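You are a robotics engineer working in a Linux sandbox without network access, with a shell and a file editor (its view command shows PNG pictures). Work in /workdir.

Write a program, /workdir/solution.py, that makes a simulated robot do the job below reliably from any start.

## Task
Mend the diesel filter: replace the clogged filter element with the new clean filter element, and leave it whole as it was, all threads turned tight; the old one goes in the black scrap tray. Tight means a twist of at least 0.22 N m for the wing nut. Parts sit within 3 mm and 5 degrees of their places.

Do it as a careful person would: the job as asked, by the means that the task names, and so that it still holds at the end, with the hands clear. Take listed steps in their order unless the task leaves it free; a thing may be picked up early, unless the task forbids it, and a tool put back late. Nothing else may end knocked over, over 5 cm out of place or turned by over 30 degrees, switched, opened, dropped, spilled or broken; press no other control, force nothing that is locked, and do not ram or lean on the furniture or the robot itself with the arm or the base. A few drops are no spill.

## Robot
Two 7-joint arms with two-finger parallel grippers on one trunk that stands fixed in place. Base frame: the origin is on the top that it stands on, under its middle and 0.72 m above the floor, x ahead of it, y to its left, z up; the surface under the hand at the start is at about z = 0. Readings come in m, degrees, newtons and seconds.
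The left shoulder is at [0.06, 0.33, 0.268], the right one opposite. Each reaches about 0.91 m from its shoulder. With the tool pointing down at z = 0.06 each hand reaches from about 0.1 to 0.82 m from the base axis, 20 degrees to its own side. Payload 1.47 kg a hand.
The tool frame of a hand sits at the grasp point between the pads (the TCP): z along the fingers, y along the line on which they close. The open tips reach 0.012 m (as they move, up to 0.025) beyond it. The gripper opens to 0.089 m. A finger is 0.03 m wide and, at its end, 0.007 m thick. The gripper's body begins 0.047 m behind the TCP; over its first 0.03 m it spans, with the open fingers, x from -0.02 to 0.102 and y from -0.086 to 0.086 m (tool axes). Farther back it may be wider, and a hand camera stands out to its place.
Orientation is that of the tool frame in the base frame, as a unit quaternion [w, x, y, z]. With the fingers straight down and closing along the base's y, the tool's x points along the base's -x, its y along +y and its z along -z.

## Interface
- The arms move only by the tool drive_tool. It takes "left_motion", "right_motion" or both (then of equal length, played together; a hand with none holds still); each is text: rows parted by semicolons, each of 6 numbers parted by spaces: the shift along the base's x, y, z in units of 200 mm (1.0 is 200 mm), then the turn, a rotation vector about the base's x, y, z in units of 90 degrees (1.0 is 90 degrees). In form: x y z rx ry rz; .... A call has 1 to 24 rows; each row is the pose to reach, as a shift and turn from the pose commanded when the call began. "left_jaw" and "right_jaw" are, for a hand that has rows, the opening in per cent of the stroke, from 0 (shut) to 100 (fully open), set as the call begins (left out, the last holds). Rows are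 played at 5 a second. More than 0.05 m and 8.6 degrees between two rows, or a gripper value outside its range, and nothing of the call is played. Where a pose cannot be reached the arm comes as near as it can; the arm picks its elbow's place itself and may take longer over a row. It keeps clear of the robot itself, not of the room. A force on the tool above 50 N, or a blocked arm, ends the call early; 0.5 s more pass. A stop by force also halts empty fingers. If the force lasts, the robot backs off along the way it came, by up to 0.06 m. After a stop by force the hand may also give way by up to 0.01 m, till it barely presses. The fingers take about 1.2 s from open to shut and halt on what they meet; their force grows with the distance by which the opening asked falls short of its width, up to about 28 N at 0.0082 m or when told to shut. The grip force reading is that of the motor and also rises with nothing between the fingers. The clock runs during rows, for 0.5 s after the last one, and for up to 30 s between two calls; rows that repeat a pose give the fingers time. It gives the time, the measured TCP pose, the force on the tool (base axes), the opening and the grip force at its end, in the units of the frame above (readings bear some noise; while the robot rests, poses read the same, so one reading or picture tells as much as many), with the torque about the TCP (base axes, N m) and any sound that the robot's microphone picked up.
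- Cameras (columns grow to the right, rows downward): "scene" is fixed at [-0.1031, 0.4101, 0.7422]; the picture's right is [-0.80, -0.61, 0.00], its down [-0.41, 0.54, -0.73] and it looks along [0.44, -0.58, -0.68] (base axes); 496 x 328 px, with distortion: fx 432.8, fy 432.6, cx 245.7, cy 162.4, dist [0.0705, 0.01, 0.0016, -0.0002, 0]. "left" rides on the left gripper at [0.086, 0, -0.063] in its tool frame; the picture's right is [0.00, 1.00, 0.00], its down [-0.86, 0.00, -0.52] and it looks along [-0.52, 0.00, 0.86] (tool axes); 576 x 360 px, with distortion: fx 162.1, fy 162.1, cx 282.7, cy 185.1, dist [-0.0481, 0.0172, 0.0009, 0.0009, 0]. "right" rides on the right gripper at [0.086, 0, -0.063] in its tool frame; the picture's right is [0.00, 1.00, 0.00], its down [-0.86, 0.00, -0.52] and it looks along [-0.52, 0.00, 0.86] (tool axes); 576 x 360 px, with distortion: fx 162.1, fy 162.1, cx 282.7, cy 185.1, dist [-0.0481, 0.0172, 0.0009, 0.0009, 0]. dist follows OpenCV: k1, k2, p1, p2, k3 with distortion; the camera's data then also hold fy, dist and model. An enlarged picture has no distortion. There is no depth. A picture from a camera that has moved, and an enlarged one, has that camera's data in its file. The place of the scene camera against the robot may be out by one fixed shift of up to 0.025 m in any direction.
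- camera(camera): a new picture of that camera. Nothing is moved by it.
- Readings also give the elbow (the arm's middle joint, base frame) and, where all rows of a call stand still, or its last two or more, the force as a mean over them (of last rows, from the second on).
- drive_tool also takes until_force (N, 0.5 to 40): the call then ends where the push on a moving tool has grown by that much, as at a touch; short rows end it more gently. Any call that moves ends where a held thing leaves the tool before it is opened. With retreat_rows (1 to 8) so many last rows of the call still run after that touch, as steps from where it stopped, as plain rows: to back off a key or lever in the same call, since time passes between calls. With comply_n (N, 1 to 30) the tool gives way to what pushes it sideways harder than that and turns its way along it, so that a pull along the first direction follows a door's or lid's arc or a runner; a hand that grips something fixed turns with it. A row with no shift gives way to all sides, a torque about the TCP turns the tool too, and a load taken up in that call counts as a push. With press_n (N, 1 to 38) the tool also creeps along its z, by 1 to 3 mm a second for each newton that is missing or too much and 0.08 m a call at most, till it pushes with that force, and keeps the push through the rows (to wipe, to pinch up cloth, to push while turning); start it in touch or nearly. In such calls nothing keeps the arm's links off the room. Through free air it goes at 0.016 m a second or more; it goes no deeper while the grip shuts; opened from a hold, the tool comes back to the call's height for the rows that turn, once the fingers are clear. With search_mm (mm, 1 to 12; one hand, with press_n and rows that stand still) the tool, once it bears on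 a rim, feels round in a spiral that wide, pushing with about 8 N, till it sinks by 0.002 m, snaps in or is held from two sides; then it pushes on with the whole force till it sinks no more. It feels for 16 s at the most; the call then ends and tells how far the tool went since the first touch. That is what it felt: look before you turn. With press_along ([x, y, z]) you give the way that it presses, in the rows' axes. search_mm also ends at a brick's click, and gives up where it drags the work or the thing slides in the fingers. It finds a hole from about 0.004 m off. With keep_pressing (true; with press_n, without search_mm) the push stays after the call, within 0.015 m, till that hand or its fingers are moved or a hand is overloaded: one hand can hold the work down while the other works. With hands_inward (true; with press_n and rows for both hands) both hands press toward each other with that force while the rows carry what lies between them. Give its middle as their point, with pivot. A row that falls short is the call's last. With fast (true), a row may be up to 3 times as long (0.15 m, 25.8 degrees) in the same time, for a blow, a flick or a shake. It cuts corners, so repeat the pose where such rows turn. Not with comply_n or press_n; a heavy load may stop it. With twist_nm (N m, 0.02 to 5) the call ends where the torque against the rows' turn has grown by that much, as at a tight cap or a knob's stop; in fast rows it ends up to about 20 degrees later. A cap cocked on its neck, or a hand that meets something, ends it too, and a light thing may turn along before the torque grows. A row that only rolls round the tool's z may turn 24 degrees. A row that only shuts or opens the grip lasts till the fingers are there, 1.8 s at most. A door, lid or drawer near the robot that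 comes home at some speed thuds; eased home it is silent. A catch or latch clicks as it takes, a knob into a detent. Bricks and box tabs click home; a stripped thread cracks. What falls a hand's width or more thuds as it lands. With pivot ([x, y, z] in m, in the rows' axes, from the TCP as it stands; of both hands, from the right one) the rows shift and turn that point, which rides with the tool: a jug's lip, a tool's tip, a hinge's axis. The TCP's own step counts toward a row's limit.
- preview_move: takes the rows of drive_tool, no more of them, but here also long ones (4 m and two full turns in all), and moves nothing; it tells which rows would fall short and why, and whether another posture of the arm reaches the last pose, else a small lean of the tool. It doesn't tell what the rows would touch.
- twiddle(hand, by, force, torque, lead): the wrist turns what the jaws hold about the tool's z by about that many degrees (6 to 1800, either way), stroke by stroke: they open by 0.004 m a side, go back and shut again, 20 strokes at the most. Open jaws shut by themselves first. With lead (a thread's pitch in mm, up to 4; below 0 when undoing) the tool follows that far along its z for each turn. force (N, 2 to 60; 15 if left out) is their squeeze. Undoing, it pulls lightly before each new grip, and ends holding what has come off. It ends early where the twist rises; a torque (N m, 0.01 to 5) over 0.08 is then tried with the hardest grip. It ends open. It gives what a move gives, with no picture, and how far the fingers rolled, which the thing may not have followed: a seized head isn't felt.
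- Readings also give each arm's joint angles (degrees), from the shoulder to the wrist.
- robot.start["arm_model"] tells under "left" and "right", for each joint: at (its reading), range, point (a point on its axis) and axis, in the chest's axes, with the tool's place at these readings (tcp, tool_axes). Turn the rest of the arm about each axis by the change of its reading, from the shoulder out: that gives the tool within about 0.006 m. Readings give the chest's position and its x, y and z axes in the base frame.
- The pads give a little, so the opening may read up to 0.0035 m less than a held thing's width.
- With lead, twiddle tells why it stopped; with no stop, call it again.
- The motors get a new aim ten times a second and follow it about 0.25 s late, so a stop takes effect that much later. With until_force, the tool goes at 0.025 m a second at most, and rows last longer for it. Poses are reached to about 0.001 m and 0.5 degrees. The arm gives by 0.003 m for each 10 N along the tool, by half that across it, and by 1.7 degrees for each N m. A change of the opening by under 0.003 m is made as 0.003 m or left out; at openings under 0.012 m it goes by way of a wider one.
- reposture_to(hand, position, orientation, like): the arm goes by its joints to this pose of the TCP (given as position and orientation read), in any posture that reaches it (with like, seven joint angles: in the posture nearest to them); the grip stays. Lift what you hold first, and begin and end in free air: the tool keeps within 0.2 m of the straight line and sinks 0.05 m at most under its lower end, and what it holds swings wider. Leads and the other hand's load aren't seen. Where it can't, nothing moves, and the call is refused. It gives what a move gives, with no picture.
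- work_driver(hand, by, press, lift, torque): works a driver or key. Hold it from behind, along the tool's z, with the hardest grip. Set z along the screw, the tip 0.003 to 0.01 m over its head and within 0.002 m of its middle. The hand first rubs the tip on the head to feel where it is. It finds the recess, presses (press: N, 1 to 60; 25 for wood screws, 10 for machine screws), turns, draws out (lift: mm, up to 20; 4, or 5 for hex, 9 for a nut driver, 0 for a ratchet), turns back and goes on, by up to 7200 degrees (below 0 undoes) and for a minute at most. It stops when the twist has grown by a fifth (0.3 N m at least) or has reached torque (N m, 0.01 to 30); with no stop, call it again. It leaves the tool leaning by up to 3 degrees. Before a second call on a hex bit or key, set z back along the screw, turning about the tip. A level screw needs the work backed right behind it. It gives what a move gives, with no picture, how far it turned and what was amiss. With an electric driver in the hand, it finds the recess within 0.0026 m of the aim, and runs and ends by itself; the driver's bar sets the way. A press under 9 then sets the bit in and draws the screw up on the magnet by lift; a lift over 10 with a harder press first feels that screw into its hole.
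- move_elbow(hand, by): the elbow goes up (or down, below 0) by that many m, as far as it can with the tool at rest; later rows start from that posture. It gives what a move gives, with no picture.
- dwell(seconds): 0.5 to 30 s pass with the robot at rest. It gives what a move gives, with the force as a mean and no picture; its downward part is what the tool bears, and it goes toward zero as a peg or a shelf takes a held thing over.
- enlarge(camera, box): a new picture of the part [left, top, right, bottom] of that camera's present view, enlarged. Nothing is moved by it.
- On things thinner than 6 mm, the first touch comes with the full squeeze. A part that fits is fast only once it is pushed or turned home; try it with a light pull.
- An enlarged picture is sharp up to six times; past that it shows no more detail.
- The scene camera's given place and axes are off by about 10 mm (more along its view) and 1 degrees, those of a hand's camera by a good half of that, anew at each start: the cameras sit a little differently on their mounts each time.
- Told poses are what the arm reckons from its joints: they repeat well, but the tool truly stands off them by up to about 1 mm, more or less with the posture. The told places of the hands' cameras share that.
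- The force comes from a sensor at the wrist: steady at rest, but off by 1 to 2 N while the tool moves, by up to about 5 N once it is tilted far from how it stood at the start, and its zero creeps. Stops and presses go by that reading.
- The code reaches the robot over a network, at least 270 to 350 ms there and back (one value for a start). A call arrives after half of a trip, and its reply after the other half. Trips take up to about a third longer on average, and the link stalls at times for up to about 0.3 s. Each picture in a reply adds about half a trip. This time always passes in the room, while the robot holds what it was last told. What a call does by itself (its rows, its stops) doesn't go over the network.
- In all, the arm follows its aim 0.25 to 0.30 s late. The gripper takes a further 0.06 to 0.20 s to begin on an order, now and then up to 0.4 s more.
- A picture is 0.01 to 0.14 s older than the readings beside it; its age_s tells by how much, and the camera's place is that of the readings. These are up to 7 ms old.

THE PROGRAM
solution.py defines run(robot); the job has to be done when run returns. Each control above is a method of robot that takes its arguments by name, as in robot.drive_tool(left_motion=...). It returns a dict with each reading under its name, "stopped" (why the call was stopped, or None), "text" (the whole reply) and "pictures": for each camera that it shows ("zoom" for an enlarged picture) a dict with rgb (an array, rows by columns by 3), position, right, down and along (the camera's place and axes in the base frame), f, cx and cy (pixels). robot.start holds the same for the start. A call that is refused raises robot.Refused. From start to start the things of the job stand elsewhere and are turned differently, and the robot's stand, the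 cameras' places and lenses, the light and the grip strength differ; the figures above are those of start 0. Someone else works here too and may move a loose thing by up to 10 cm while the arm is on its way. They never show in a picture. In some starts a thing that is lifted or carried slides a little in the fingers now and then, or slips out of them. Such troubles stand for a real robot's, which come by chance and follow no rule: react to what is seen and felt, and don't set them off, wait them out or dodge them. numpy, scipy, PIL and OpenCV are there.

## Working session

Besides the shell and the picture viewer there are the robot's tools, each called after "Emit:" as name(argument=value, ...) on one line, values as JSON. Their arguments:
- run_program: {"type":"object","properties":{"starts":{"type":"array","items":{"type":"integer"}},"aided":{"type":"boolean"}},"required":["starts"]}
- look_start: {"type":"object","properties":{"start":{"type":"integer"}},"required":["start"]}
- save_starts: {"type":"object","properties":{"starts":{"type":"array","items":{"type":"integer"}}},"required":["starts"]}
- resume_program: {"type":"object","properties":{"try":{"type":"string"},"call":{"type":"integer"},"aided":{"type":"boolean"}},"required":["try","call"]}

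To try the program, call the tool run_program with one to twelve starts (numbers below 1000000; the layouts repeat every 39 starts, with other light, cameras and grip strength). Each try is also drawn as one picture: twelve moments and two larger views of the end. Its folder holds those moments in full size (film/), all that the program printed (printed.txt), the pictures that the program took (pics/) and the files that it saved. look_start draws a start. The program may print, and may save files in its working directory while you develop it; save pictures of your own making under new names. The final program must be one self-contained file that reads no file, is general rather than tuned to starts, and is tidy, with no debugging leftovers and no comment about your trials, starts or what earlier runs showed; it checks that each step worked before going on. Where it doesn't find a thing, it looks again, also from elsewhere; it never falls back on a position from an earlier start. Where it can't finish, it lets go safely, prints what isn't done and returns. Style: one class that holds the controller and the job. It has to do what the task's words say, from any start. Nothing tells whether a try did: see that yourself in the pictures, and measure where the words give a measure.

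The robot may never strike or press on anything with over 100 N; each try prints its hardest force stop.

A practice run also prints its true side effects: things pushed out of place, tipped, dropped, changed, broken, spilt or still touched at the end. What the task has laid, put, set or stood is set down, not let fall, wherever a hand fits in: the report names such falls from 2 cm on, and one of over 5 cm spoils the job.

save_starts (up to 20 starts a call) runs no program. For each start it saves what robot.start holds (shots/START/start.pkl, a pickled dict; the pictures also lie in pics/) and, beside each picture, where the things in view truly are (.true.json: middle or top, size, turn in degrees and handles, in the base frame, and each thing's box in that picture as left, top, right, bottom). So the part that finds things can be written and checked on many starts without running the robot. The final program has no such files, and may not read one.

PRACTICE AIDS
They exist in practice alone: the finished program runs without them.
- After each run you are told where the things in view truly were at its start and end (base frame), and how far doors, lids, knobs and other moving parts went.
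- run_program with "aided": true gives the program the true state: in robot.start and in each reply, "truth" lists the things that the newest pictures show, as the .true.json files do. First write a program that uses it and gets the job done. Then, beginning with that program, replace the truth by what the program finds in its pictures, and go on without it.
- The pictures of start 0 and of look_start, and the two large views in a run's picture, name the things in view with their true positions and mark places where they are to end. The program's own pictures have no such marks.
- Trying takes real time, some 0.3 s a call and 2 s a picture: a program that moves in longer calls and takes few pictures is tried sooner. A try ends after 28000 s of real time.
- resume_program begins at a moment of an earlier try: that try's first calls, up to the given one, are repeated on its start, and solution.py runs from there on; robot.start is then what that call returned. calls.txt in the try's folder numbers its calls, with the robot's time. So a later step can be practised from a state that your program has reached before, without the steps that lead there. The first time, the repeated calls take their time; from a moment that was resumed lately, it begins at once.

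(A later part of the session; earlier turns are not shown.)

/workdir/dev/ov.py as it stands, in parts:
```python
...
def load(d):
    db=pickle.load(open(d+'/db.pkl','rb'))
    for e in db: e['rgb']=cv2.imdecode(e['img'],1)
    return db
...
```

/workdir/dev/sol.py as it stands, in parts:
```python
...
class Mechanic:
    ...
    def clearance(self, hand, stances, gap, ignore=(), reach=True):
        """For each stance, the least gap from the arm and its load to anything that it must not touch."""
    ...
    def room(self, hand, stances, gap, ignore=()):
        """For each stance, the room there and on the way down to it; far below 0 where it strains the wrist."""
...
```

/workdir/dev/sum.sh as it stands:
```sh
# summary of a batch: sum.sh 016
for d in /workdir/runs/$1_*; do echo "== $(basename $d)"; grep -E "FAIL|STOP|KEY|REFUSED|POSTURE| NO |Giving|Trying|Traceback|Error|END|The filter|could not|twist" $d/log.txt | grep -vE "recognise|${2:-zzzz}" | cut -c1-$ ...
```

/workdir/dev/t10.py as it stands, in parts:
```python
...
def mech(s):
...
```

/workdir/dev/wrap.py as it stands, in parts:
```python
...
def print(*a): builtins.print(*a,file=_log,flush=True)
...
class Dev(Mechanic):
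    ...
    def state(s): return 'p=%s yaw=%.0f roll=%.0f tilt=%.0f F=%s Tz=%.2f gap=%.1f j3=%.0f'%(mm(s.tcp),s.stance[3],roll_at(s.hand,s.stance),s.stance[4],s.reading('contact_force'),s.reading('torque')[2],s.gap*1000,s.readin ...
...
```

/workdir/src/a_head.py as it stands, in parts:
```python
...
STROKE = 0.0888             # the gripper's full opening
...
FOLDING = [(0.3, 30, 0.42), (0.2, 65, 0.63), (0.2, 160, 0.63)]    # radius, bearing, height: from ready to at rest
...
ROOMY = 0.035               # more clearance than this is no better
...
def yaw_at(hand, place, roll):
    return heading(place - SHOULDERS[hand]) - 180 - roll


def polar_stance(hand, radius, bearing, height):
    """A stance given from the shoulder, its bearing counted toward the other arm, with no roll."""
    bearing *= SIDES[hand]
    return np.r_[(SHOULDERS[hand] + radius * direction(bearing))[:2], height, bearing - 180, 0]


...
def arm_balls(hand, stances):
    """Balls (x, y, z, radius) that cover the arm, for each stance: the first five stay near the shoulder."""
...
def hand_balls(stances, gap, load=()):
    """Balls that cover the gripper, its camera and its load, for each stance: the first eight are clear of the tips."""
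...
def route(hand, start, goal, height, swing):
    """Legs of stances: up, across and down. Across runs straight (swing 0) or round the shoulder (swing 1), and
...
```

Emit:
run_program(starts=[79,80,87,90,91,92,95,97,101,104,106,108], aided=true)

```text
start 79: the program ran to its end; ended at 564 s after 293 calls; force stops 0; side effects: none; picture: runs/031_start79/film.png
truly, at the start (base frame, m): filter bowl middle [0.332, -0.25, 0.076], turned -54.0 degrees; clean filter element middle [0.052, -0.139, 0.038], turned 26.0 degrees; filter lid middle [0.332, -0.25, 0.091], turned -54.0 degrees; wing nut middle [0.332, -0.25, 0.147], turned -54.0 degrees; scrap top [0.483, -0.424, 0.004], turned -29.0 degrees; leaflet middle [0.511, -0.021, 0.133], turned -29.0 degrees; black scrap tray middle [0.483, -0.424, 0.02], turned -29.0 degrees
truly, at the end (base frame, m): filter bowl middle [0.332, -0.25, 0.076], turned -54.0 degrees; clean filter element middle [0.3, 0.259, 0.038], turned 45.0 degrees; brass clamp cup middle [0.17, 0.051, 0.008], turned -8.0 degrees; filter lid middle [0.22, -0.08, 0.045], turned -25.0 degrees; wing nut middle [0.281, -0.45, 0.012], turned -17.0 degrees; clogged filter element middle [0.485, -0.426, 0.042], turned -89.0 degrees; scrap top [0.483, -0.424, 0.004], turned -29.0 degrees; leaflet middle [0.511, -0.021, 0.133], turned -29.0 degrees

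start 80: the program ran to its end; ended at 1023 s after 534 calls; force stops 0; side effects: none; picture: runs/031_start80/film.png
truly, at the start (base frame, m): filter bowl middle [0.135, -0.161, 0.076], turned -150.0 degrees; clean filter element middle [0.088, 0.077, 0.038], turned -137.0 degrees; filter lid middle [0.135, -0.161, 0.091], turned -150.0 degrees; wing nut middle [0.135, -0.161, 0.147], turned -150.0 degrees; scrap top [0.257, -0.456, 0.004], turned -94.0 degrees; leaflet middle [0.512, -0.275, 0.133], turned -104.0 degrees; black scrap tray middle [0.257, -0.456, 0.02], turned -94.0 degrees
truly, at the end (base frame, m): filter bowl middle [0.135, -0.16, 0.076], turned -151.0 degrees; clean filter element middle [0.136, -0.159, 0.06], turned -119.0 degrees; filter lid middle [0.136, -0.16, 0.091], turned -146.0 degrees; wing nut middle [0.135, -0.16, 0.147], turned -53.0 degrees; clogged filter element middle [0.26, -0.456, 0.042], turned 106.0 degrees; scrap top [0.257, -0.456, 0.004], turned -94.0 degrees

start 87: the program ran to its end; ended at 1408 s after 689 calls; force stops 0; side effects: none; picture: runs/031_start87/film.png
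truly, at the start (base frame, m): filter bowl middle [0.177, 0.005, 0.076], turned -70.0 degrees; clean filter element middle [0.095, 0.185, 0.038], turned -51.0 degrees; filter lid middle [0.177, 0.005, 0.091], turned -70.0 degrees; wing nut middle [0.177, 0.005, 0.147], turned -70.0 degrees; scrap top [0.091, -0.192, 0.004], turned -90.0 degrees; leaflet middle [0.486, 0.144, 0.133], turned -80.0 degrees
truly, at the end (base frame, m): filter bowl middle [0.178, 0.006, 0.076], turned -70.0 degrees; filter lid middle [0.178, 0.006, 0.091], turned -52.0 degrees; wing nut middle [0.178, 0.006, 0.147], turned -7.0 degrees; clogged filter element middle [0.072, -0.172, 0.042], turned -45.0 degrees; scrap top [0.091, -0.192, 0.004], turned -90.0 degrees; black scrap tray middle [0.091, -0.192, 0.02], turned -90.0 degrees; leaflet middle [0.486, 0.144, 0.133], turned -80.0 degrees

start 90: the program ran to its end; ended at 990 s after 522 calls; force stops 0; side effects: none; picture: runs/031_start90/film.png
truly, at the start (base frame, m): filter bowl middle [0.165, -0.179, 0.076], turned -35.0 degrees; clean filter element middle [0.102, -0.019, 0.038], turned 140.0 degrees; filter lid middle [0.165, -0.179, 0.091], turned -35.0 degrees; wing nut middle [0.165, -0.179, 0.147], turned -35.0 degrees; scrap top [0.329, -0.362, 0.004], turned -85.0 degrees; leaflet middle [0.5, -0.053, 0.133], turned -48.0 degrees; black scrap tray middle [0.329, -0.362, 0.02], turned -85.0 degrees
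truly, at the end (base frame, m): filter bowl middle [0.165, -0.179, 0.076], turned -35.0 degrees; clean filter element middle [0.166, -0.179, 0.06], turned -75.0 degrees; filter lid middle [0.165, -0.178, 0.091], turned -36.0 degrees; wing nut middle [0.165, -0.179, 0.147], turned 107.0 degrees; clogged filter element middle [0.329, -0.361, 0.042], turned -86.0 degrees; scrap top [0.329, -0.362, 0.004], turned -85.0 degrees; black scrap tray middle [0.329, -0.362, 0.02], turned -85.0 degrees; leaflet middle [0.5, -0.053, 0.133], turned -48.0 degrees

start 91: the program ran to its end; ended at 1049 s after 561 calls; force stops 0; side effects: none; picture: runs/031_start91/film.png
truly, at the start (base frame, m): filter bowl middle [0.229, -0.253, 0.076], turned -61.0 degrees; clean filter element middle [0.347, -0.135, 0.038], turned -58.0 degrees; filter lid middle [0.229, -0.253, 0.091], turned -61.0 degrees; wing nut middle [0.229, -0.253, 0.147], turned -61.0 degrees; scrap top [0.467, -0.313, 0.004], turned -54.0 degrees; leaflet middle [0.532, -0.014, 0.133], turned -25.0 degrees; black scrap tray middle [0.467, -0.313, 0.02], turned -54.0 degrees
truly, at the end (base frame, m): filter bowl middle [0.229, -0.253, 0.076], turned -61.0 degrees; clean filter element middle [0.228, -0.254, 0.06], turned 63.0 degrees; filter lid middle [0.229, -0.254, 0.091], turned -63.0 degrees; wing nut middle [0.229, -0.253, 0.147], turned 86.0 degrees; clogged filter element middle [0.468, -0.312, 0.042], turned -81.0 degrees; scrap top [0.467, -0.313, 0.004], turned -54.0 degrees; black scrap tray middle [0.467, -0.313, 0.02], turned -54.0 degrees

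start 92: the program ran to its end; ended at 1095 s after 572 calls; force stops 0; side effects: none; picture: runs/031_start92/film.png
truly, at the start (base frame, m): filter bowl middle [0.277, 0.112, 0.076], turned -146.0 degrees; clean filter element middle [0.187, 0.334, 0.038], turned -49.0 degrees; filter lid middle [0.277, 0.112, 0.091], turned -146.0 degrees; wing nut middle [0.277, 0.112, 0.147], turned -146.0 degrees; scrap top [0.124, -0.154, 0.004], turned -71.0 degrees; leaflet middle [0.551, -0.018, 0.133], turned -77.0 degrees; black scrap tray middle [0.124, -0.154, 0.02], turned -71.0 degrees
truly, at the end (base frame, m): filter bowl middle [0.272, 0.107, 0.076], turned -146.0 degrees; clean filter element middle [0.274, 0.108, 0.06], turned -15.0 degrees; filter lid middle [0.273, 0.108, 0.091], turned -147.0 degrees; wing nut middle [0.272, 0.107, 0.147], turned -54.0 degrees; clogged filter element middle [0.135, -0.129, 0.042], turned -171.0 degrees; scrap top [0.124, -0.154, 0.004], turned -71.0 degrees; leaflet middle [0.551, -0.018, 0.133], turned -77.0 degrees; black scrap tray middle [0.124, -0.154, 0.02], turned -71.0 degrees

start 95: the program ran to its end; ended at 981 s after 498 calls; force stops 0; side effects: none; picture: runs/031_start95/film.png
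truly, at the start (base frame, m): filter bowl middle [0.148, -0.15, 0.076], turned -116.0 degrees; clean filter element middle [0.302, -0.233, 0.038], turned 44.0 degrees; filter lid middle [0.148, -0.15, 0.091], turned -116.0 degrees; wing nut middle [0.148, -0.15, 0.147], turned -116.0 degrees; scrap top [0.278, -0.417, 0.004], turned -102.0 degrees; black scrap tray middle [0.278, -0.417, 0.02], turned -102.0 degrees; leaflet middle [0.612, -0.118, 0.133], turned -81.0 degrees
truly, at the end (base frame, m): filter bowl middle [0.147, -0.15, 0.076], turned -116.0 degrees; clean filter element middle [0.147, -0.149, 0.06], turned 112.0 degrees; filter lid middle [0.147, -0.149, 0.091], turned -119.0 degrees; wing nut middle [0.147, -0.15, 0.147], turned -55.0 degrees; clogged filter element middle [0.281, -0.418, 0.042], turned 169.0 degrees; scrap top [0.278, -0.417, 0.004], turned -102.0 degrees; black scrap tray middle [0.278, -0.417, 0.02], turned -102.0 degrees

start 97: the program ran to its end; ended at 933 s after 481 calls; force stops 0; side effects: none; picture: runs/031_start97/film.png
truly, at the start (base frame, m): filter bowl middle [0.252, -0.278, 0.076], turned -44.0 degrees; clean filter element middle [0.269, -0.06, 0.038], turned -133.0 degrees; filter lid middle [0.252, -0.278, 0.091], turned -44.0 degrees; wing nut middle [0.252, -0.278, 0.147], turned -44.0 degrees; scrap top [0.448, -0.471, 0.004], turned -53.0 degrees; leaflet middle [0.563, -0.041, 0.133], turned -65.0 degrees; black scrap tray middle [0.448, -0.471, 0.02], turned -53.0 degrees
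truly, at the end (base frame, m): filter bowl middle [0.252, -0.278, 0.076], turned -44.0 degrees; clean filter element middle [0.252, -0.278, 0.06], turned -34.0 degrees; filter lid middle [0.253, -0.278, 0.091], turned -49.0 degrees; wing nut middle [0.252, -0.278, 0.147], turned 79.0 degrees; clogged filter element middle [0.45, -0.473, 0.042], turned -78.0 degrees; scrap top [0.448, -0.471, 0.004], turned -53.0 degrees; black scrap tray middle [0.448, -0.471, 0.02], turned -53.0 degrees

start 101: the program ran to its end; ended at 974 s after 496 calls; force stops 0; side effects: none; picture: runs/031_start101/film.png
truly, at the start (base frame, m): filter bowl middle [0.327, -0.162, 0.076], turned -43.0 degrees; clean filter element middle [0.209, -0.241, 0.038], turned 20.0 degrees; filter lid middle [0.327, -0.162, 0.091], turned -43.0 degrees; wing nut middle [0.327, -0.162, 0.147], turned -43.0 degrees; scrap top [0.377, -0.48, 0.004], turned -17.0 degrees; leaflet middle [0.514, 0.013, 0.133], turned -34.0 degrees; black scrap tray middle [0.377, -0.48, 0.02], turned -17.0 degrees
truly, at the end (base frame, m): filter bowl middle [0.327, -0.162, 0.076], turned -43.0 degrees; clean filter element middle [0.326, -0.163, 0.06], turned 149.0 degrees; filter lid middle [0.327, -0.162, 0.091], turned -37.0 degrees; wing nut middle [0.327, -0.162, 0.147], turned 96.0 degrees; clogged filter element middle [0.377, -0.48, 0.042], turned -103.0 degrees; scrap top [0.377, -0.48, 0.004], turned -17.0 degrees; leaflet middle [0.514, 0.013, 0.133], turned -34.0 degrees

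start 104: the program ran to its end; ended at 999 s after 504 calls; force stops 0; side effects: none; picture: runs/031_start104/film.png
truly, at the start (base frame, m): filter bowl middle [0.17, 0.161, 0.076], turned -66.0 degrees; clean filter element middle [0.404, 0.1, 0.038], turned -62.0 degrees; filter lid middle [0.17, 0.161, 0.091], turned -66.0 degrees; wing nut middle [0.17, 0.161, 0.147], turned -66.0 degrees; scrap top [0.17, -0.063, 0.004], turned -94.0 degrees; leaflet middle [0.657, 0.098, 0.133], turned -93.0 degrees
truly, at the end (base frame, m): filter bowl middle [0.17, 0.161, 0.076], turned -67.0 degrees; clean filter element middle [0.171, 0.162, 0.06], turned 47.0 degrees; filter lid middle [0.171, 0.161, 0.091], turned -67.0 degrees; wing nut middle [0.17, 0.161, 0.147], turned 4.0 degrees; clogged filter element middle [0.169, -0.065, 0.042], turned -81.0 degrees; scrap top [0.17, -0.063, 0.004], turned -94.0 degrees; black scrap tray middle [0.17, -0.063, 0.02], turned -94.0 degrees

start 106: the program ran to its end; ended at 978 s after 487 calls; force stops 0; side effects: none; picture: runs/031_start106/film.png
truly, at the start (base frame, m): filter bowl middle [0.364, -0.197, 0.076], turned -96.0 degrees; clean filter element middle [0.095, -0.048, 0.038], turned 116.0 degrees; filter lid middle [0.364, -0.197, 0.091], turned -96.0 degrees; wing nut middle [0.364, -0.197, 0.147], turned -96.0 degrees; scrap top [0.297, -0.403, 0.004], turned -45.0 degrees; black scrap tray middle [0.297, -0.403, 0.02], turned -45.0 degrees; leaflet middle [0.572, -0.046, 0.133], turned -35.0 degrees
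truly, at the end (base frame, m): filter bowl middle [0.364, -0.197, 0.076], turned -97.0 degrees; clean filter element middle [0.364, -0.196, 0.06], turned -161.0 degrees; filter lid middle [0.365, -0.197, 0.091], turned -105.0 degrees; wing nut middle [0.364, -0.197, 0.147], turned -96.0 degrees; clogged filter element middle [0.298, -0.402, 0.042], turned -131.0 degrees; scrap top [0.297, -0.403, 0.004], turned -45.0 degrees; leaflet middle [0.572, -0.046, 0.133], turned -35.0 degrees; black scrap tray middle [0.297, -0.403, 0.02], turned -45.0 degrees

start 108: the program ran to its end; ended at 906 s after 480 calls; force stops 0; side effects: none; picture: runs/031_start108/film.png
truly, at the start (base frame, m): filter bowl middle [0.206, 0.011, 0.076], turned -63.0 degrees; clean filter element middle [0.045, 0.125, 0.038], turned -1.0 degrees; filter lid middle [0.206, 0.011, 0.091], turned -63.0 degrees; wing nut middle [0.206, 0.011, 0.147], turned -63.0 degrees; scrap top [0.254, -0.271, 0.004], turned -99.0 degrees; leaflet middle [0.513, -0.068, 0.133], turned -75.0 degrees; black scrap tray middle [0.254, -0.271, 0.02], turned -99.0 degrees
truly, at the end (base frame, m): filter bowl middle [0.206, 0.012, 0.076], turned -63.0 degrees; filter lid middle [0.206, 0.012, 0.091], turned -66.0 degrees; wing nut middle [0.206, 0.012, 0.147], turned -55.0 degrees; clogged filter element middle [0.279, -0.258, 0.042], turned -119.0 degrees; scrap top [0.254, -0.271, 0.004], turned -99.0 degrees; leaflet middle [0.513, -0.068, 0.133], turned -75.0 degrees; black scrap tray middle [0.254, -0.271, 0.02], turned -99.0 degrees
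```

```bash
cd /workdir; sh dev/sum.sh 031 "twist| NO " 220; tail -70 runs/031_start79/log.txt | cut -c1-220
```

```text
== 031_start101
The filter has its clean element and is tight; the clogged element is in the scrap tray.
END real 1415 cpu 49 elbow-wall 0.602 right pick_up 248 elbow-dev 0.127 right pick_up 222
== 031_start104
The filter has its clean element and is tight; the clogged element is in the scrap tray.
END real 1426 cpu 45 elbow-wall 0.168 right use 18 elbow-dev 0.179 left unscrew_nut 67
== 031_start106
The filter has its clean element and is tight; the clogged element is in the scrap tray.
END real 1387 cpu 46 elbow-wall 0.606 right set_down 189 elbow-dev 0.171 right pick_up 215
== 031_start108
The filter has its clean element and is tight; the clogged element is in the scrap tray.
END real 1284 cpu 47 elbow-wall 0.193 right set_in_tray 205 elbow-dev 0.09 right set_down 167
== 031_start79
 382 #197    STOP stopped in row 3 (right hand): the held thing left the tool; the commanded pose is now the measured one
 382 #197    FAIL set_down the part has slipped from the fingers p=[331.9 -250.6 276.1] yaw=-160 roll=-4 tilt=-0 F=[ 0.4 -0.1 -0.1] Tz=-0.01 gap=0.0 j3=-4
Trying again: the part has slipped from the fingers.
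 520 #267   KEY left hand out of reach, approached as far as the arm can row 6 (row 6: the arm would meet the other arm; short by 0.006 m and 2.0 degrees)
 520 #267   FAIL slip_on_stud the arm could not follow its way p=[143.5 -191.8 270.1] yaw=-180 roll=-81 tilt=0 F=[ 0.5  0.1 -0.7] Tz=0.01 gap=52.8 j3=18
Trying again: the arm could not follow its way.
 523 #269   KEY left hand out of reach, approached as far as the arm can row 1 (row 1: the arm would meet the other arm; short by 0.019 m and 7.0 degrees)
 523 #269   FAIL slip_on_stud the arm could not follow its way p=[143.7 -191.8 270.3] yaw=-180 roll=-81 tilt=0 F=[ 0.5  0.2 -0.7] Tz=0.00 gap=52.8 j3=18
Trying again: the arm could not follow its way.
 526 #271   KEY left hand out of reach, approached as far as the arm can row 1 (row 1: the arm would meet the other arm; short by 0.019 m and 7.0 degrees)
 526 #271   FAIL slip_on_stud the arm could not follow its way p=[143.7 -191.8 270.3] yaw=-180 roll=-81 tilt=0 F=[ 0.6  0.2 -0.7] Tz=0.00 gap=52.8 j3=18
Trying again: the arm could not follow its way.
 528 #273   KEY left hand out of reach, approached as far as the arm can row 1 (row 1: the arm would meet the other arm; short by 0.019 m and 7.0 degrees)
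 528 #273   FAIL slip_on_stud the arm could not follow its way p=[143.7 -191.8 270.4] yaw=-180 roll=-81 tilt=0 F=[ 0.5  0.1 -0.7] Tz=0.00 gap=52.8 j3=18
Trying again: the arm could not follow its way.
 530 #275   KEY left hand out of reach, approached as far as the arm can row 1 (row 1: the arm would meet the other arm; short by 0.019 m and 7.0 degrees)
 530 #275   FAIL slip_on_stud the arm could not follow its way p=[143.7 -191.8 270.3] yaw=-180 roll=-81 tilt=0 F=[ 0.5  0.2 -0.7] Tz=0.01 gap=52.8 j3=18
Trying again: the arm could not follow its way.
 533 #277   KEY left hand out of reach, approached as far as the arm can row 1 (row 1: the arm would meet the other arm; short by 0.019 m and 7.0 degrees)
 533 #277   FAIL slip_on_stud the arm could not follow its way p=[143.7 -191.8 270.3] yaw=-180 roll=-81 tilt=0 F=[ 0.4  0.2 -0.7] Tz=0.00 gap=52.8 j3=18
Trying again: the arm could not follow its way.
 536 #279   KEY left hand out of reach, approached as far as the arm can row 1 (row 1: the arm would meet the other arm; short by 0.019 m and 7.0 degrees)
 536 #279   FAIL slip_on_stud the arm could not follow its way p=[143.9 -191.6 271.2] yaw=-180 roll=-81 tilt=0 F=[ 0.4  0.2 -0.7] Tz=0.00 gap=52.8 j3=18
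Trying again: the arm could not follow its way.
 538 #281   KEY left hand out of reach, approached as far as the arm can row 1 (row 1: the arm would meet the other arm; short by 0.019 m and 7.0 degrees)
 538 #281   FAIL slip_on_stud the arm could not follow its way p=[143.9 -191.6 271.2] yaw=-180 roll=-81 tilt=0 F=[ 0.5  0.1 -0.8] Tz=0.00 gap=52.8 j3=18
Giving up: the arm could not follow its way. Not done: put on the clean element, put on the clamp cup, put on the lid, put on the wing nut, tighten the wing nut.
END real 718 cpu 32 elbow-wall 0.221 left set_down 284 elbow-dev 0.132 left set_down 284
== 031_start80
 581 #303    STOP stopped in row 4 (right hand): the held thing left the tool; the commanded pose is now the measured one
 581 #303    FAIL pick_up the part has slipped from the fingers p=[329.3 -100.2 120.0] yaw=-140 roll=0 tilt=0 F=[-0.1  0.  -1. ] Tz=-0.01 gap=0.0 j3=1
Trying again: the part has slipped from the fingers.
The filter has its clean element and is tight; the clogged element is in the scrap tray.
END real 1421 cpu 50 elbow-wall 0.279 right tighten_nut 410 elbow-dev 0.184 right unscrew_nut 61
== 031_start87
 608 #310   KEY heard thud
 608 #310   STOP stopped in row 6 (right hand): the held thing left the tool; the commanded pose is now the measured one
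 608 #310   FAIL slip_on_stud the part has slipped from the fingers p=[239.6 200.5 217.6] yaw=-113 roll=5 tilt=0 F=[ 0.5  0.7 -0.6] Tz=-0.01 gap=0.0 j3=22
Trying again: the part has slipped from the fingers.
 771 #390   STOP stopped in row 5 (left hand): the held thing left the tool; the commanded pose is now the measured one
 771 #390   FAIL slip_on_stud the part has slipped from the fingers p=[290.4 -280.0 253.0] yaw=-247 roll=-2 tilt=0 F=[ 0.3 -0.2 -0.3] Tz=-0.03 gap=0.0 j3=6
Trying again: the part has slipped from the fingers.
 920 #455    FAIL pick_up the fingers have missed their hold p=[310.7 -149.9 26.6] yaw=-149 roll=5 tilt=0 F=[ 0.3  0.8 -0.7] Tz=-0.01 gap=0.0 j3=-1
Trying again: the fingers have missed their hold.
 948 #467    FAIL pick_up the wing nut is not where it was p=[309.7 -150.3 81.1] yaw=-329 roll=87 tilt=-0 F=[-0.4 -0.4 -0.7] Tz=-0.04 gap=42.8 j3=12
Trying again: the wing nut is not where it was.
 983 #479    FAIL pick_up the wing nut is not where it was p=[253.9 -141.5 82.6] yaw=-240 roll=-8 tilt=-33 F=[-0.4 -0.4 -0.6] Tz=-0.08 gap=70.0 j3=25
Trying again: the wing nut is not where it was.
The filter has its clean element and is tight; the clogged element is in the scrap tray.
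END real 1722 cpu 109 elbow-wall 0.185 right set_down 170 elbow-dev 0.098 right slip_on_stud 432
== 031_start90
 408 #212   STOP stopped in row 5 (right hand): the held thing left the tool; the commanded pose is now the measured one
 408 #212   FAIL lift_from_stud the part has slipped from the fingers p=[166.3 -179.5 195.9] yaw=-120 roll=-5 tilt=-0 F=[-0.7  0.2 -0.2] Tz=-0.01 gap=17.6 j3=6
Trying again: the part has slipped from the fingers.
 466 #245    STOP stopped in row 4 (right hand): the held thing left the tool; the commanded pose is now the measured one
 466 #245    FAIL pick_up the part has slipped from the fingers p=[102.8 -18.0 105.0] yaw=-193 roll=95 tilt=-0 F=[-0.9 -0.3 -0.1] Tz=-0.02 gap=31.7 j3=17
Trying again: the part has slipped from the fingers.
The filter has its clean element and is tight; the clogged element is in the scrap tray.
END real 1394 cpu 49 elbow-wall 0.54 right put_on 289 elbow-dev 0.205 right unscrew_nut 57
== 031_start91
 524 #272    FAIL pick_up the fingers have missed their hold p=[411.8 -520.3 30.3] yaw=-207 roll=-1 tilt=-0 F=[-0.4 -0.5 -0.2] Tz=0.00 gap=0.0 j3=-13
Trying again: the fingers have missed their hold.
 535 #277    FAIL pick_up the clamp cup is not where it was p=[411.1 -520.3 85.5] yaw=-277 roll=69 tilt=0 F=[-0.4 -0.5 -0.3] Tz=0.01 gap=48.7 j3=-7
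Trying again: the clamp cup is not where it was.
The filter has its clean element and is tight; the clogged element is in the scrap tray.
END real 1470 cpu 52 elbow-wall 0.627 right back_off 273 elbow-dev 0.162 right unscrew_nut 68
== 031_start92
 787 #413   FAIL slip_on_stud nothing bears the wing nut where its seat should be p=[276.1 112.1 169.3] yaw=-26 roll=-90 tilt=0 F=[1.8 0.2 5.1] Tz=-0.03 gap=18.1 j3=24
Trying again: nothing bears the wing nut where its seat should be.
 788 #414  STOP stopped in row 3 (right hand): the held thing left the tool; the commanded pose is now the measured one
 788 #414  FAIL back_off the part has slipped from the fingers p=[274.2 111.8 206.0] yaw=-26 roll=-90 tilt=-0 F=[-0.4 -0.5 -0.1] Tz=0.00 gap=0.0 j3=24
Trying again: the part has slipped from the fingers.
The filter has its clean element and is tight; the clogged element is in the scrap tray.
END real 1475 cpu 55 elbow-wall 0.219 right slip_on_stud 310 elbow-dev 0.097 left slip_on_stud 278
== 031_start95
The filter has its clean element and is tight; the clogged element is in the scrap tray.
END real 1406 cpu 45 elbow-wall 0.272 right tighten_nut 353 elbow-dev 0.17 right calibrate_camera 38
== 031_start97
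The filter has its clean element and is tight; the clogged element is in the scrap tray.
END real 1314 cpu 44 elbow-wall 0.58 right pick_up 261 elbow-dev 0.193 right slip_on_stud 237
 455 #234  use left
 472 #240  calibrate_camera
 500 #257     mount [2.6 -1.4 -1.7 -0.6 -0.6 2.6] score 0.67 err=[1.0 -0.3 -0.0] tilt=0
 500 #257  fetch new
 500 #257   pick_up new
 500 #257      hold fitting [48.9 -136.8 85.5] roll -52 tilt 0 release 0 merit 32.3
 506 #260      fit[47] new ok s=0.83 c=0.93 [52.1 -139.5 0.0] y1 t0 err=[0.1 -0.5 -0.5] tilt=0
 506 #260      fit[47] new NO s=0.17 c=0.82 [79.5 -138.4 27.0] y-103 t90 err=[-9.0 9.3 -11.0] tilt=0
 512 #262      feel 3 to z 85.5 free p=[52.2 -139.1 85.9] yaw=-219 roll=-52 tilt=0 F=[ 0.7 -0.1  0.2] Tz=0.01 gap=78.0 j3=20
 514 #263      shut p=[52.2 -139.2 86.2] yaw=-219 roll=-52 tilt=0 F=[ 0.5 -0.2  0.3] Tz=0.00 gap=53.6 j3=20
 514 #264      fit[48] new ok s=0.79 c=0.83 [52.0 -139.3 -0.0] y-10 t0 err=[-0.0 -0.3 -0.5] tilt=0
 514 #264      load [-0.6 -0.2 86.2]
 516 #265  slip_on_stud
 520 #267   KEY left hand out of reach, approached as far as the arm can row 6 (row 6: the arm would meet the other arm; short by 0.006 m and 2.0 degrees)
 520 #267   FAIL slip_on_stud the arm could not follow its way p=[143.5 -191.8 270.1] yaw=-180 roll=-81 tilt=0 F=[ 0.5  0.1 -0.7] Tz=0.01 gap=52.8 j3=18
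Trying again: the arm could not follow its way.
 520 #267 back_off
 522 #268 put_on new
 522 #268  slip_on_stud
 523 #269   KEY left hand out of reach, approached as far as the arm can row 1 (row 1: the arm would meet the other arm; short by 0.019 m and 7.0 degrees)
 523 #269   FAIL slip_on_stud the arm could not follow its way p=[143.7 -191.8 270.3] yaw=-180 roll=-81 tilt=0 F=[ 0.5  0.2 -0.7] Tz=0.00 gap=52.8 j3=18
Trying again: the arm could not follow its way.
 523 #269 back_off
 524 #270 put_on new
 524 #270  slip_on_stud
 526 #271   KEY left hand out of reach, approached as far as the arm can row 1 (row 1: the arm would meet the other arm; short by 0.019 m and 7.0 degrees)
 526 #271   FAIL slip_on_stud the arm could not follow its way p=[143.7 -191.8 270.3] yaw=-180 roll=-81 tilt=0 F=[ 0.6  0.2 -0.7] Tz=0.00 gap=52.8 j3=18
Trying again: the arm could not follow its way.
 526 #271 back_off
 527 #272 put_on new
 527 #272  slip_on_stud
 528 #273   KEY left hand out of reach, approached as far as the arm can row 1 (row 1: the arm would meet the other arm; short by 0.019 m and 7.0 degrees)
 528 #273   FAIL slip_on_stud the arm could not follow its way p=[143.7 -191.8 270.4] yaw=-180 roll=-81 tilt=0 F=[ 0.5  0.1 -0.7] Tz=0.00 gap=52.8 j3=18
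Trying again: the arm could not follow its way.
 528 #273 back_off
 529 #274 put_on new
 529 #274  slip_on_stud
 530 #275   KEY left hand out of reach, approached as far as the arm can row 1 (row 1: the arm would meet the other arm; short by 0.019 m and 7.0 degrees)
 530 #275   FAIL slip_on_stud the arm could not follow its way p=[143.7 -191.8 270.3] yaw=-180 roll=-81 tilt=0 F=[ 0.5  0.2 -0.7] Tz=0.01 gap=52.8 j3=18
Trying again: the arm could not follow its way.
 530 #275 back_off
 532 #276 put_on new
 532 #276  slip_on_stud
 533 #277   KEY left hand out of reach, approached as far as the arm can row 1 (row 1: the arm would meet the other arm; short by 0.019 m and 7.0 degrees)
 533 #277   FAIL slip_on_stud the arm could not follow its way p=[143.7 -191.8 270.3] yaw=-180 roll=-81 tilt=0 F=[ 0.4  0.2 -0.7] Tz=0.00 gap=52.8 j3=18
Trying again: the arm could not follow its way.
 533 #277 back_off
 534 #278 put_on new
 534 #278  slip_on_stud
 536 #279   KEY left hand out of reach, approached as far as the arm can row 1 (row 1: the arm would meet the other arm; short by 0.019 m and 7.0 degrees)
 536 #279   FAIL slip_on_stud the arm could not follow its way p=[143.9 -191.6 271.2] yaw=-180 roll=-81 tilt=0 F=[ 0.4  0.2 -0.7] Tz=0.00 gap=52.8 j3=18
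Trying again: the arm could not follow its way.
 536 #279 back_off
 537 #280 put_on new
 537 #280  slip_on_stud
 538 #281   KEY left hand out of reach, approached as far as the arm can row 1 (row 1: the arm would meet the other arm; short by 0.019 m and 7.0 degrees)
 538 #281   FAIL slip_on_stud the arm could not follow its way p=[143.9 -191.6 271.2] yaw=-180 roll=-81 tilt=0 F=[ 0.5  0.1 -0.8] Tz=0.00 gap=52.8 j3=18
Giving up: the arm could not follow its way. Not done: put on the clean element, put on the clamp cup, put on the lid, put on the wing nut, tighten the wing nut.
 538 #281 leave
 538 #281  back_off
 540 #282  set_aside
 540 #282     easiest left [300.5 259.6 86.4] roll 10 tilt 0 merit 32
 540 #282   set_down
 546 #285    elbow [ 33.8 -47.8 -12.6 147.6  -9.6  79.8   0.9]
 549 #287    elbow [ 20.5 -43.6  -3.8 161.6  -3.1  62.   -7.4]
 554 #288      feel 6 to z 106.4 free p=[300.4 259.7 106.8] yaw=-206 roll=10 tilt=0 F=[ 0.4  0.  -0.6] Tz=0.00 gap=52.8 j3=-5
 556 #289      feel 2.5 to z 78.4 TOUCH p=[300.4 259.7 86.4] yaw=-206 roll=10 tilt=0 F=[ 0.5 -0.3  0.3] Tz=0.00 gap=52.8 j3=-5
 560 #292      fit[49] new ok s=0.81 c=0.95 [300.5 259.3 0.0] y0 t0 err=[0.5 0.3 -0.5] tilt=0
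 560 #292      fit[49] new NO s=0.18 c=0.81 [304.3 229.5 27.0] y-149 t90 err=[-14.8 2.8 -11.0] tilt=0
END real 718 cpu 32 elbow-wall 0.221 left set_down 284 elbow-dev 0.132 left set_down 284
```

```bash
cd /workdir && grep -n "" runs/031_start79/calls.txt | sed -n 264,272p | cut -c1-900; cat > /tmp/d.py <<'E'
import sys; sys.path.insert(0,'/workdir/dev')
from t10 import *
st=pickle.load(open('/workdir/runs/031_start79/state.pkl','rb'))
m,th=mech(1); m.walls=st['walls']; m.leaflet=st['leaflet']; m.found={k:v for k,v in st['found'].items() if k!='new'}; m.stack=[]; m.hand='left'
m.load=SimpleNamespace(name='new',place=np.array([0,0,0.086]),axes=np.diag([-1,1,-1.]),release=0,purpose='fitting')
s=np.array([[0.1435,-0.1918,0.27,-180,0]])
print(m.clearance('left',s,0.053,reach=False))
rest=polar_stance('right',*FOLDING[-1])[None]
o=np.vstack([arm_balls('right',rest)[0],hand_balls(rest,STROKE)[0]]); print(o[:12])
a=np.concatenate([arm_balls('left',s),hand_balls(s,0.053)],1)[0]
d=np.linalg.norm(a[:,None,:3]-o[None,:,:3],axis=-1)-a[:,None,3]-o[None,:,3]; i,j=np.unravel_index(d.argmin(),d.shape); print(d.min(),i,a[i],j,o[j])
start=np.array([0.052,-0.139,0.106,-219,0]); 
for roll in (0,-60,-120,-150):
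  goal=np.r_[0.33,-0.25,0.27,0,0]; goal[3]=yaw_at('left',goal[:3],roll)
  for h in (0.27,0.33,0.39):
    for sw in (1,0,2,-1):
        legs=route('left',start,goal,h,sw); room=m.clearance('left',np.vstack(legs)[4:-4],0.053,reach=False)
        print(roll,h,sw,'min %.3f crowd %.5f'%(room.min(),np.sum(np.maximum(ROOMY - 0.01 - room, 0) ** 2)))
E
python3 /tmp/d.py
```

```text
264:264 514.1 s enlarge
265:265 516.0 s drive_tool
266:266 518.3 s drive_tool
267:267 520.4 s drive_tool
268:268 521.7 s drive_tool
269:269 523.0 s drive_tool
270:270 524.2 s drive_tool
271:271 525.5 s drive_tool
272:272 526.8 s drive_tool
[-0.043]
[[ 0.06  -0.33   0.058  0.06 ]
 [ 0.06  -0.33   0.158  0.05 ]
 [ 0.06  -0.33   0.268  0.06 ]
 [ 0.031 -0.41   0.268  0.052]
 [ 0.049 -0.39   0.357  0.05 ]
 [ 0.081 -0.338  0.46   0.06 ]
 [ 0.093 -0.342  0.564  0.052]
 [ 0.118 -0.271  0.564  0.05 ]
 [ 0.036 -0.311  0.689  0.06 ]
 [-0.    -0.249  0.799  0.045]
 [-0.031 -0.217  0.877  0.04 ]
 [-0.057 -0.288  0.877  0.045]]
-0.002773067633502199 15 [ 0.144 -0.192  0.52   0.047] 7 [ 0.118 -0.271  0.564  0.05 ]
0 0.27 1 min -0.048 crowd 0.04240
0 0.27 0 min -0.029 crowd 0.02284
0 0.27 2 min -0.067 crowd 0.06626
0 0.27 -1 min -0.012 crowd 0.00958
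0 0.33 1 min -0.058 crowd 0.05609
0 0.33 0 min -0.037 crowd 0.03152
0 0.33 2 min -0.080 crowd 0.08684
0 0.33 -1 min -0.018 crowd 0.01460
0 0.39 1 min -0.060 crowd 0.05848
0 0.39 0 min -0.038 crowd 0.03307
0 0.39 2 min -0.082 crowd 0.09060
0 0.39 -1 min -0.019 crowd 0.01560
-60 0.27 1 min -0.048 crowd 0.04240
-60 0.27 0 min -0.029 crowd 0.02284
-60 0.27 2 min -0.067 crowd 0.06626
-60 0.27 -1 min -0.012 crowd 0.00958
-60 0.33 1 min -0.058 crowd 0.05609
-60 0.33 0 min -0.037 crowd 0.03152
-60 0.33 2 min -0.080 crowd 0.08684
-60 0.33 -1 min -0.018 crowd 0.01460
-60 0.39 1 min -0.060 crowd 0.05848
-60 0.39 0 min -0.038 crowd 0.03307
-60 0.39 2 min -0.082 crowd 0.09060
-60 0.39 -1 min -0.019 crowd 0.01558
-120 0.27 1 min -0.048 crowd 0.04240
-120 0.27 0 min -0.029 crowd 0.02284
-120 0.27 2 min -0.067 crowd 0.06626
-120 0.27 -1 min -0.012 crowd 0.00958
-120 0.33 1 min -0.058 crowd 0.05609
-120 0.33 0 min -0.037 crowd 0.03152
-120 0.33 2 min -0.080 crowd 0.08684
-120 0.33 -1 min -0.018 crowd 0.01460
-120 0.39 1 min -0.060 crowd 0.05848
-120 0.39 0 min -0.038 crowd 0.03307
-120 0.39 2 min -0.082 crowd 0.09060
-120 0.39 -1 min -0.019 crowd 0.01558
-150 0.27 1 min -0.048 crowd 0.04240
-150 0.27 0 min -0.029 crowd 0.02284
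-150 0.27 2 min -0.067 crowd 0.06626
-150 0.27 -1 min -0.012 crowd 0.00958
-150 0.33 1 min -0.058 crowd 0.05609
-150 0.33 0 min -0.037 crowd 0.03152
-150 0.33 2 min -0.080 crowd 0.08684
-150 0.33 -1 min -0.018 crowd 0.01460
-150 0.39 1 min -0.060 crowd 0.05848
-150 0.39 0 min -0.038 crowd 0.03307
-150 0.39 2 min -0.082 crowd 0.09060
-150 0.39 -1 min -0.019 crowd 0.01558
```

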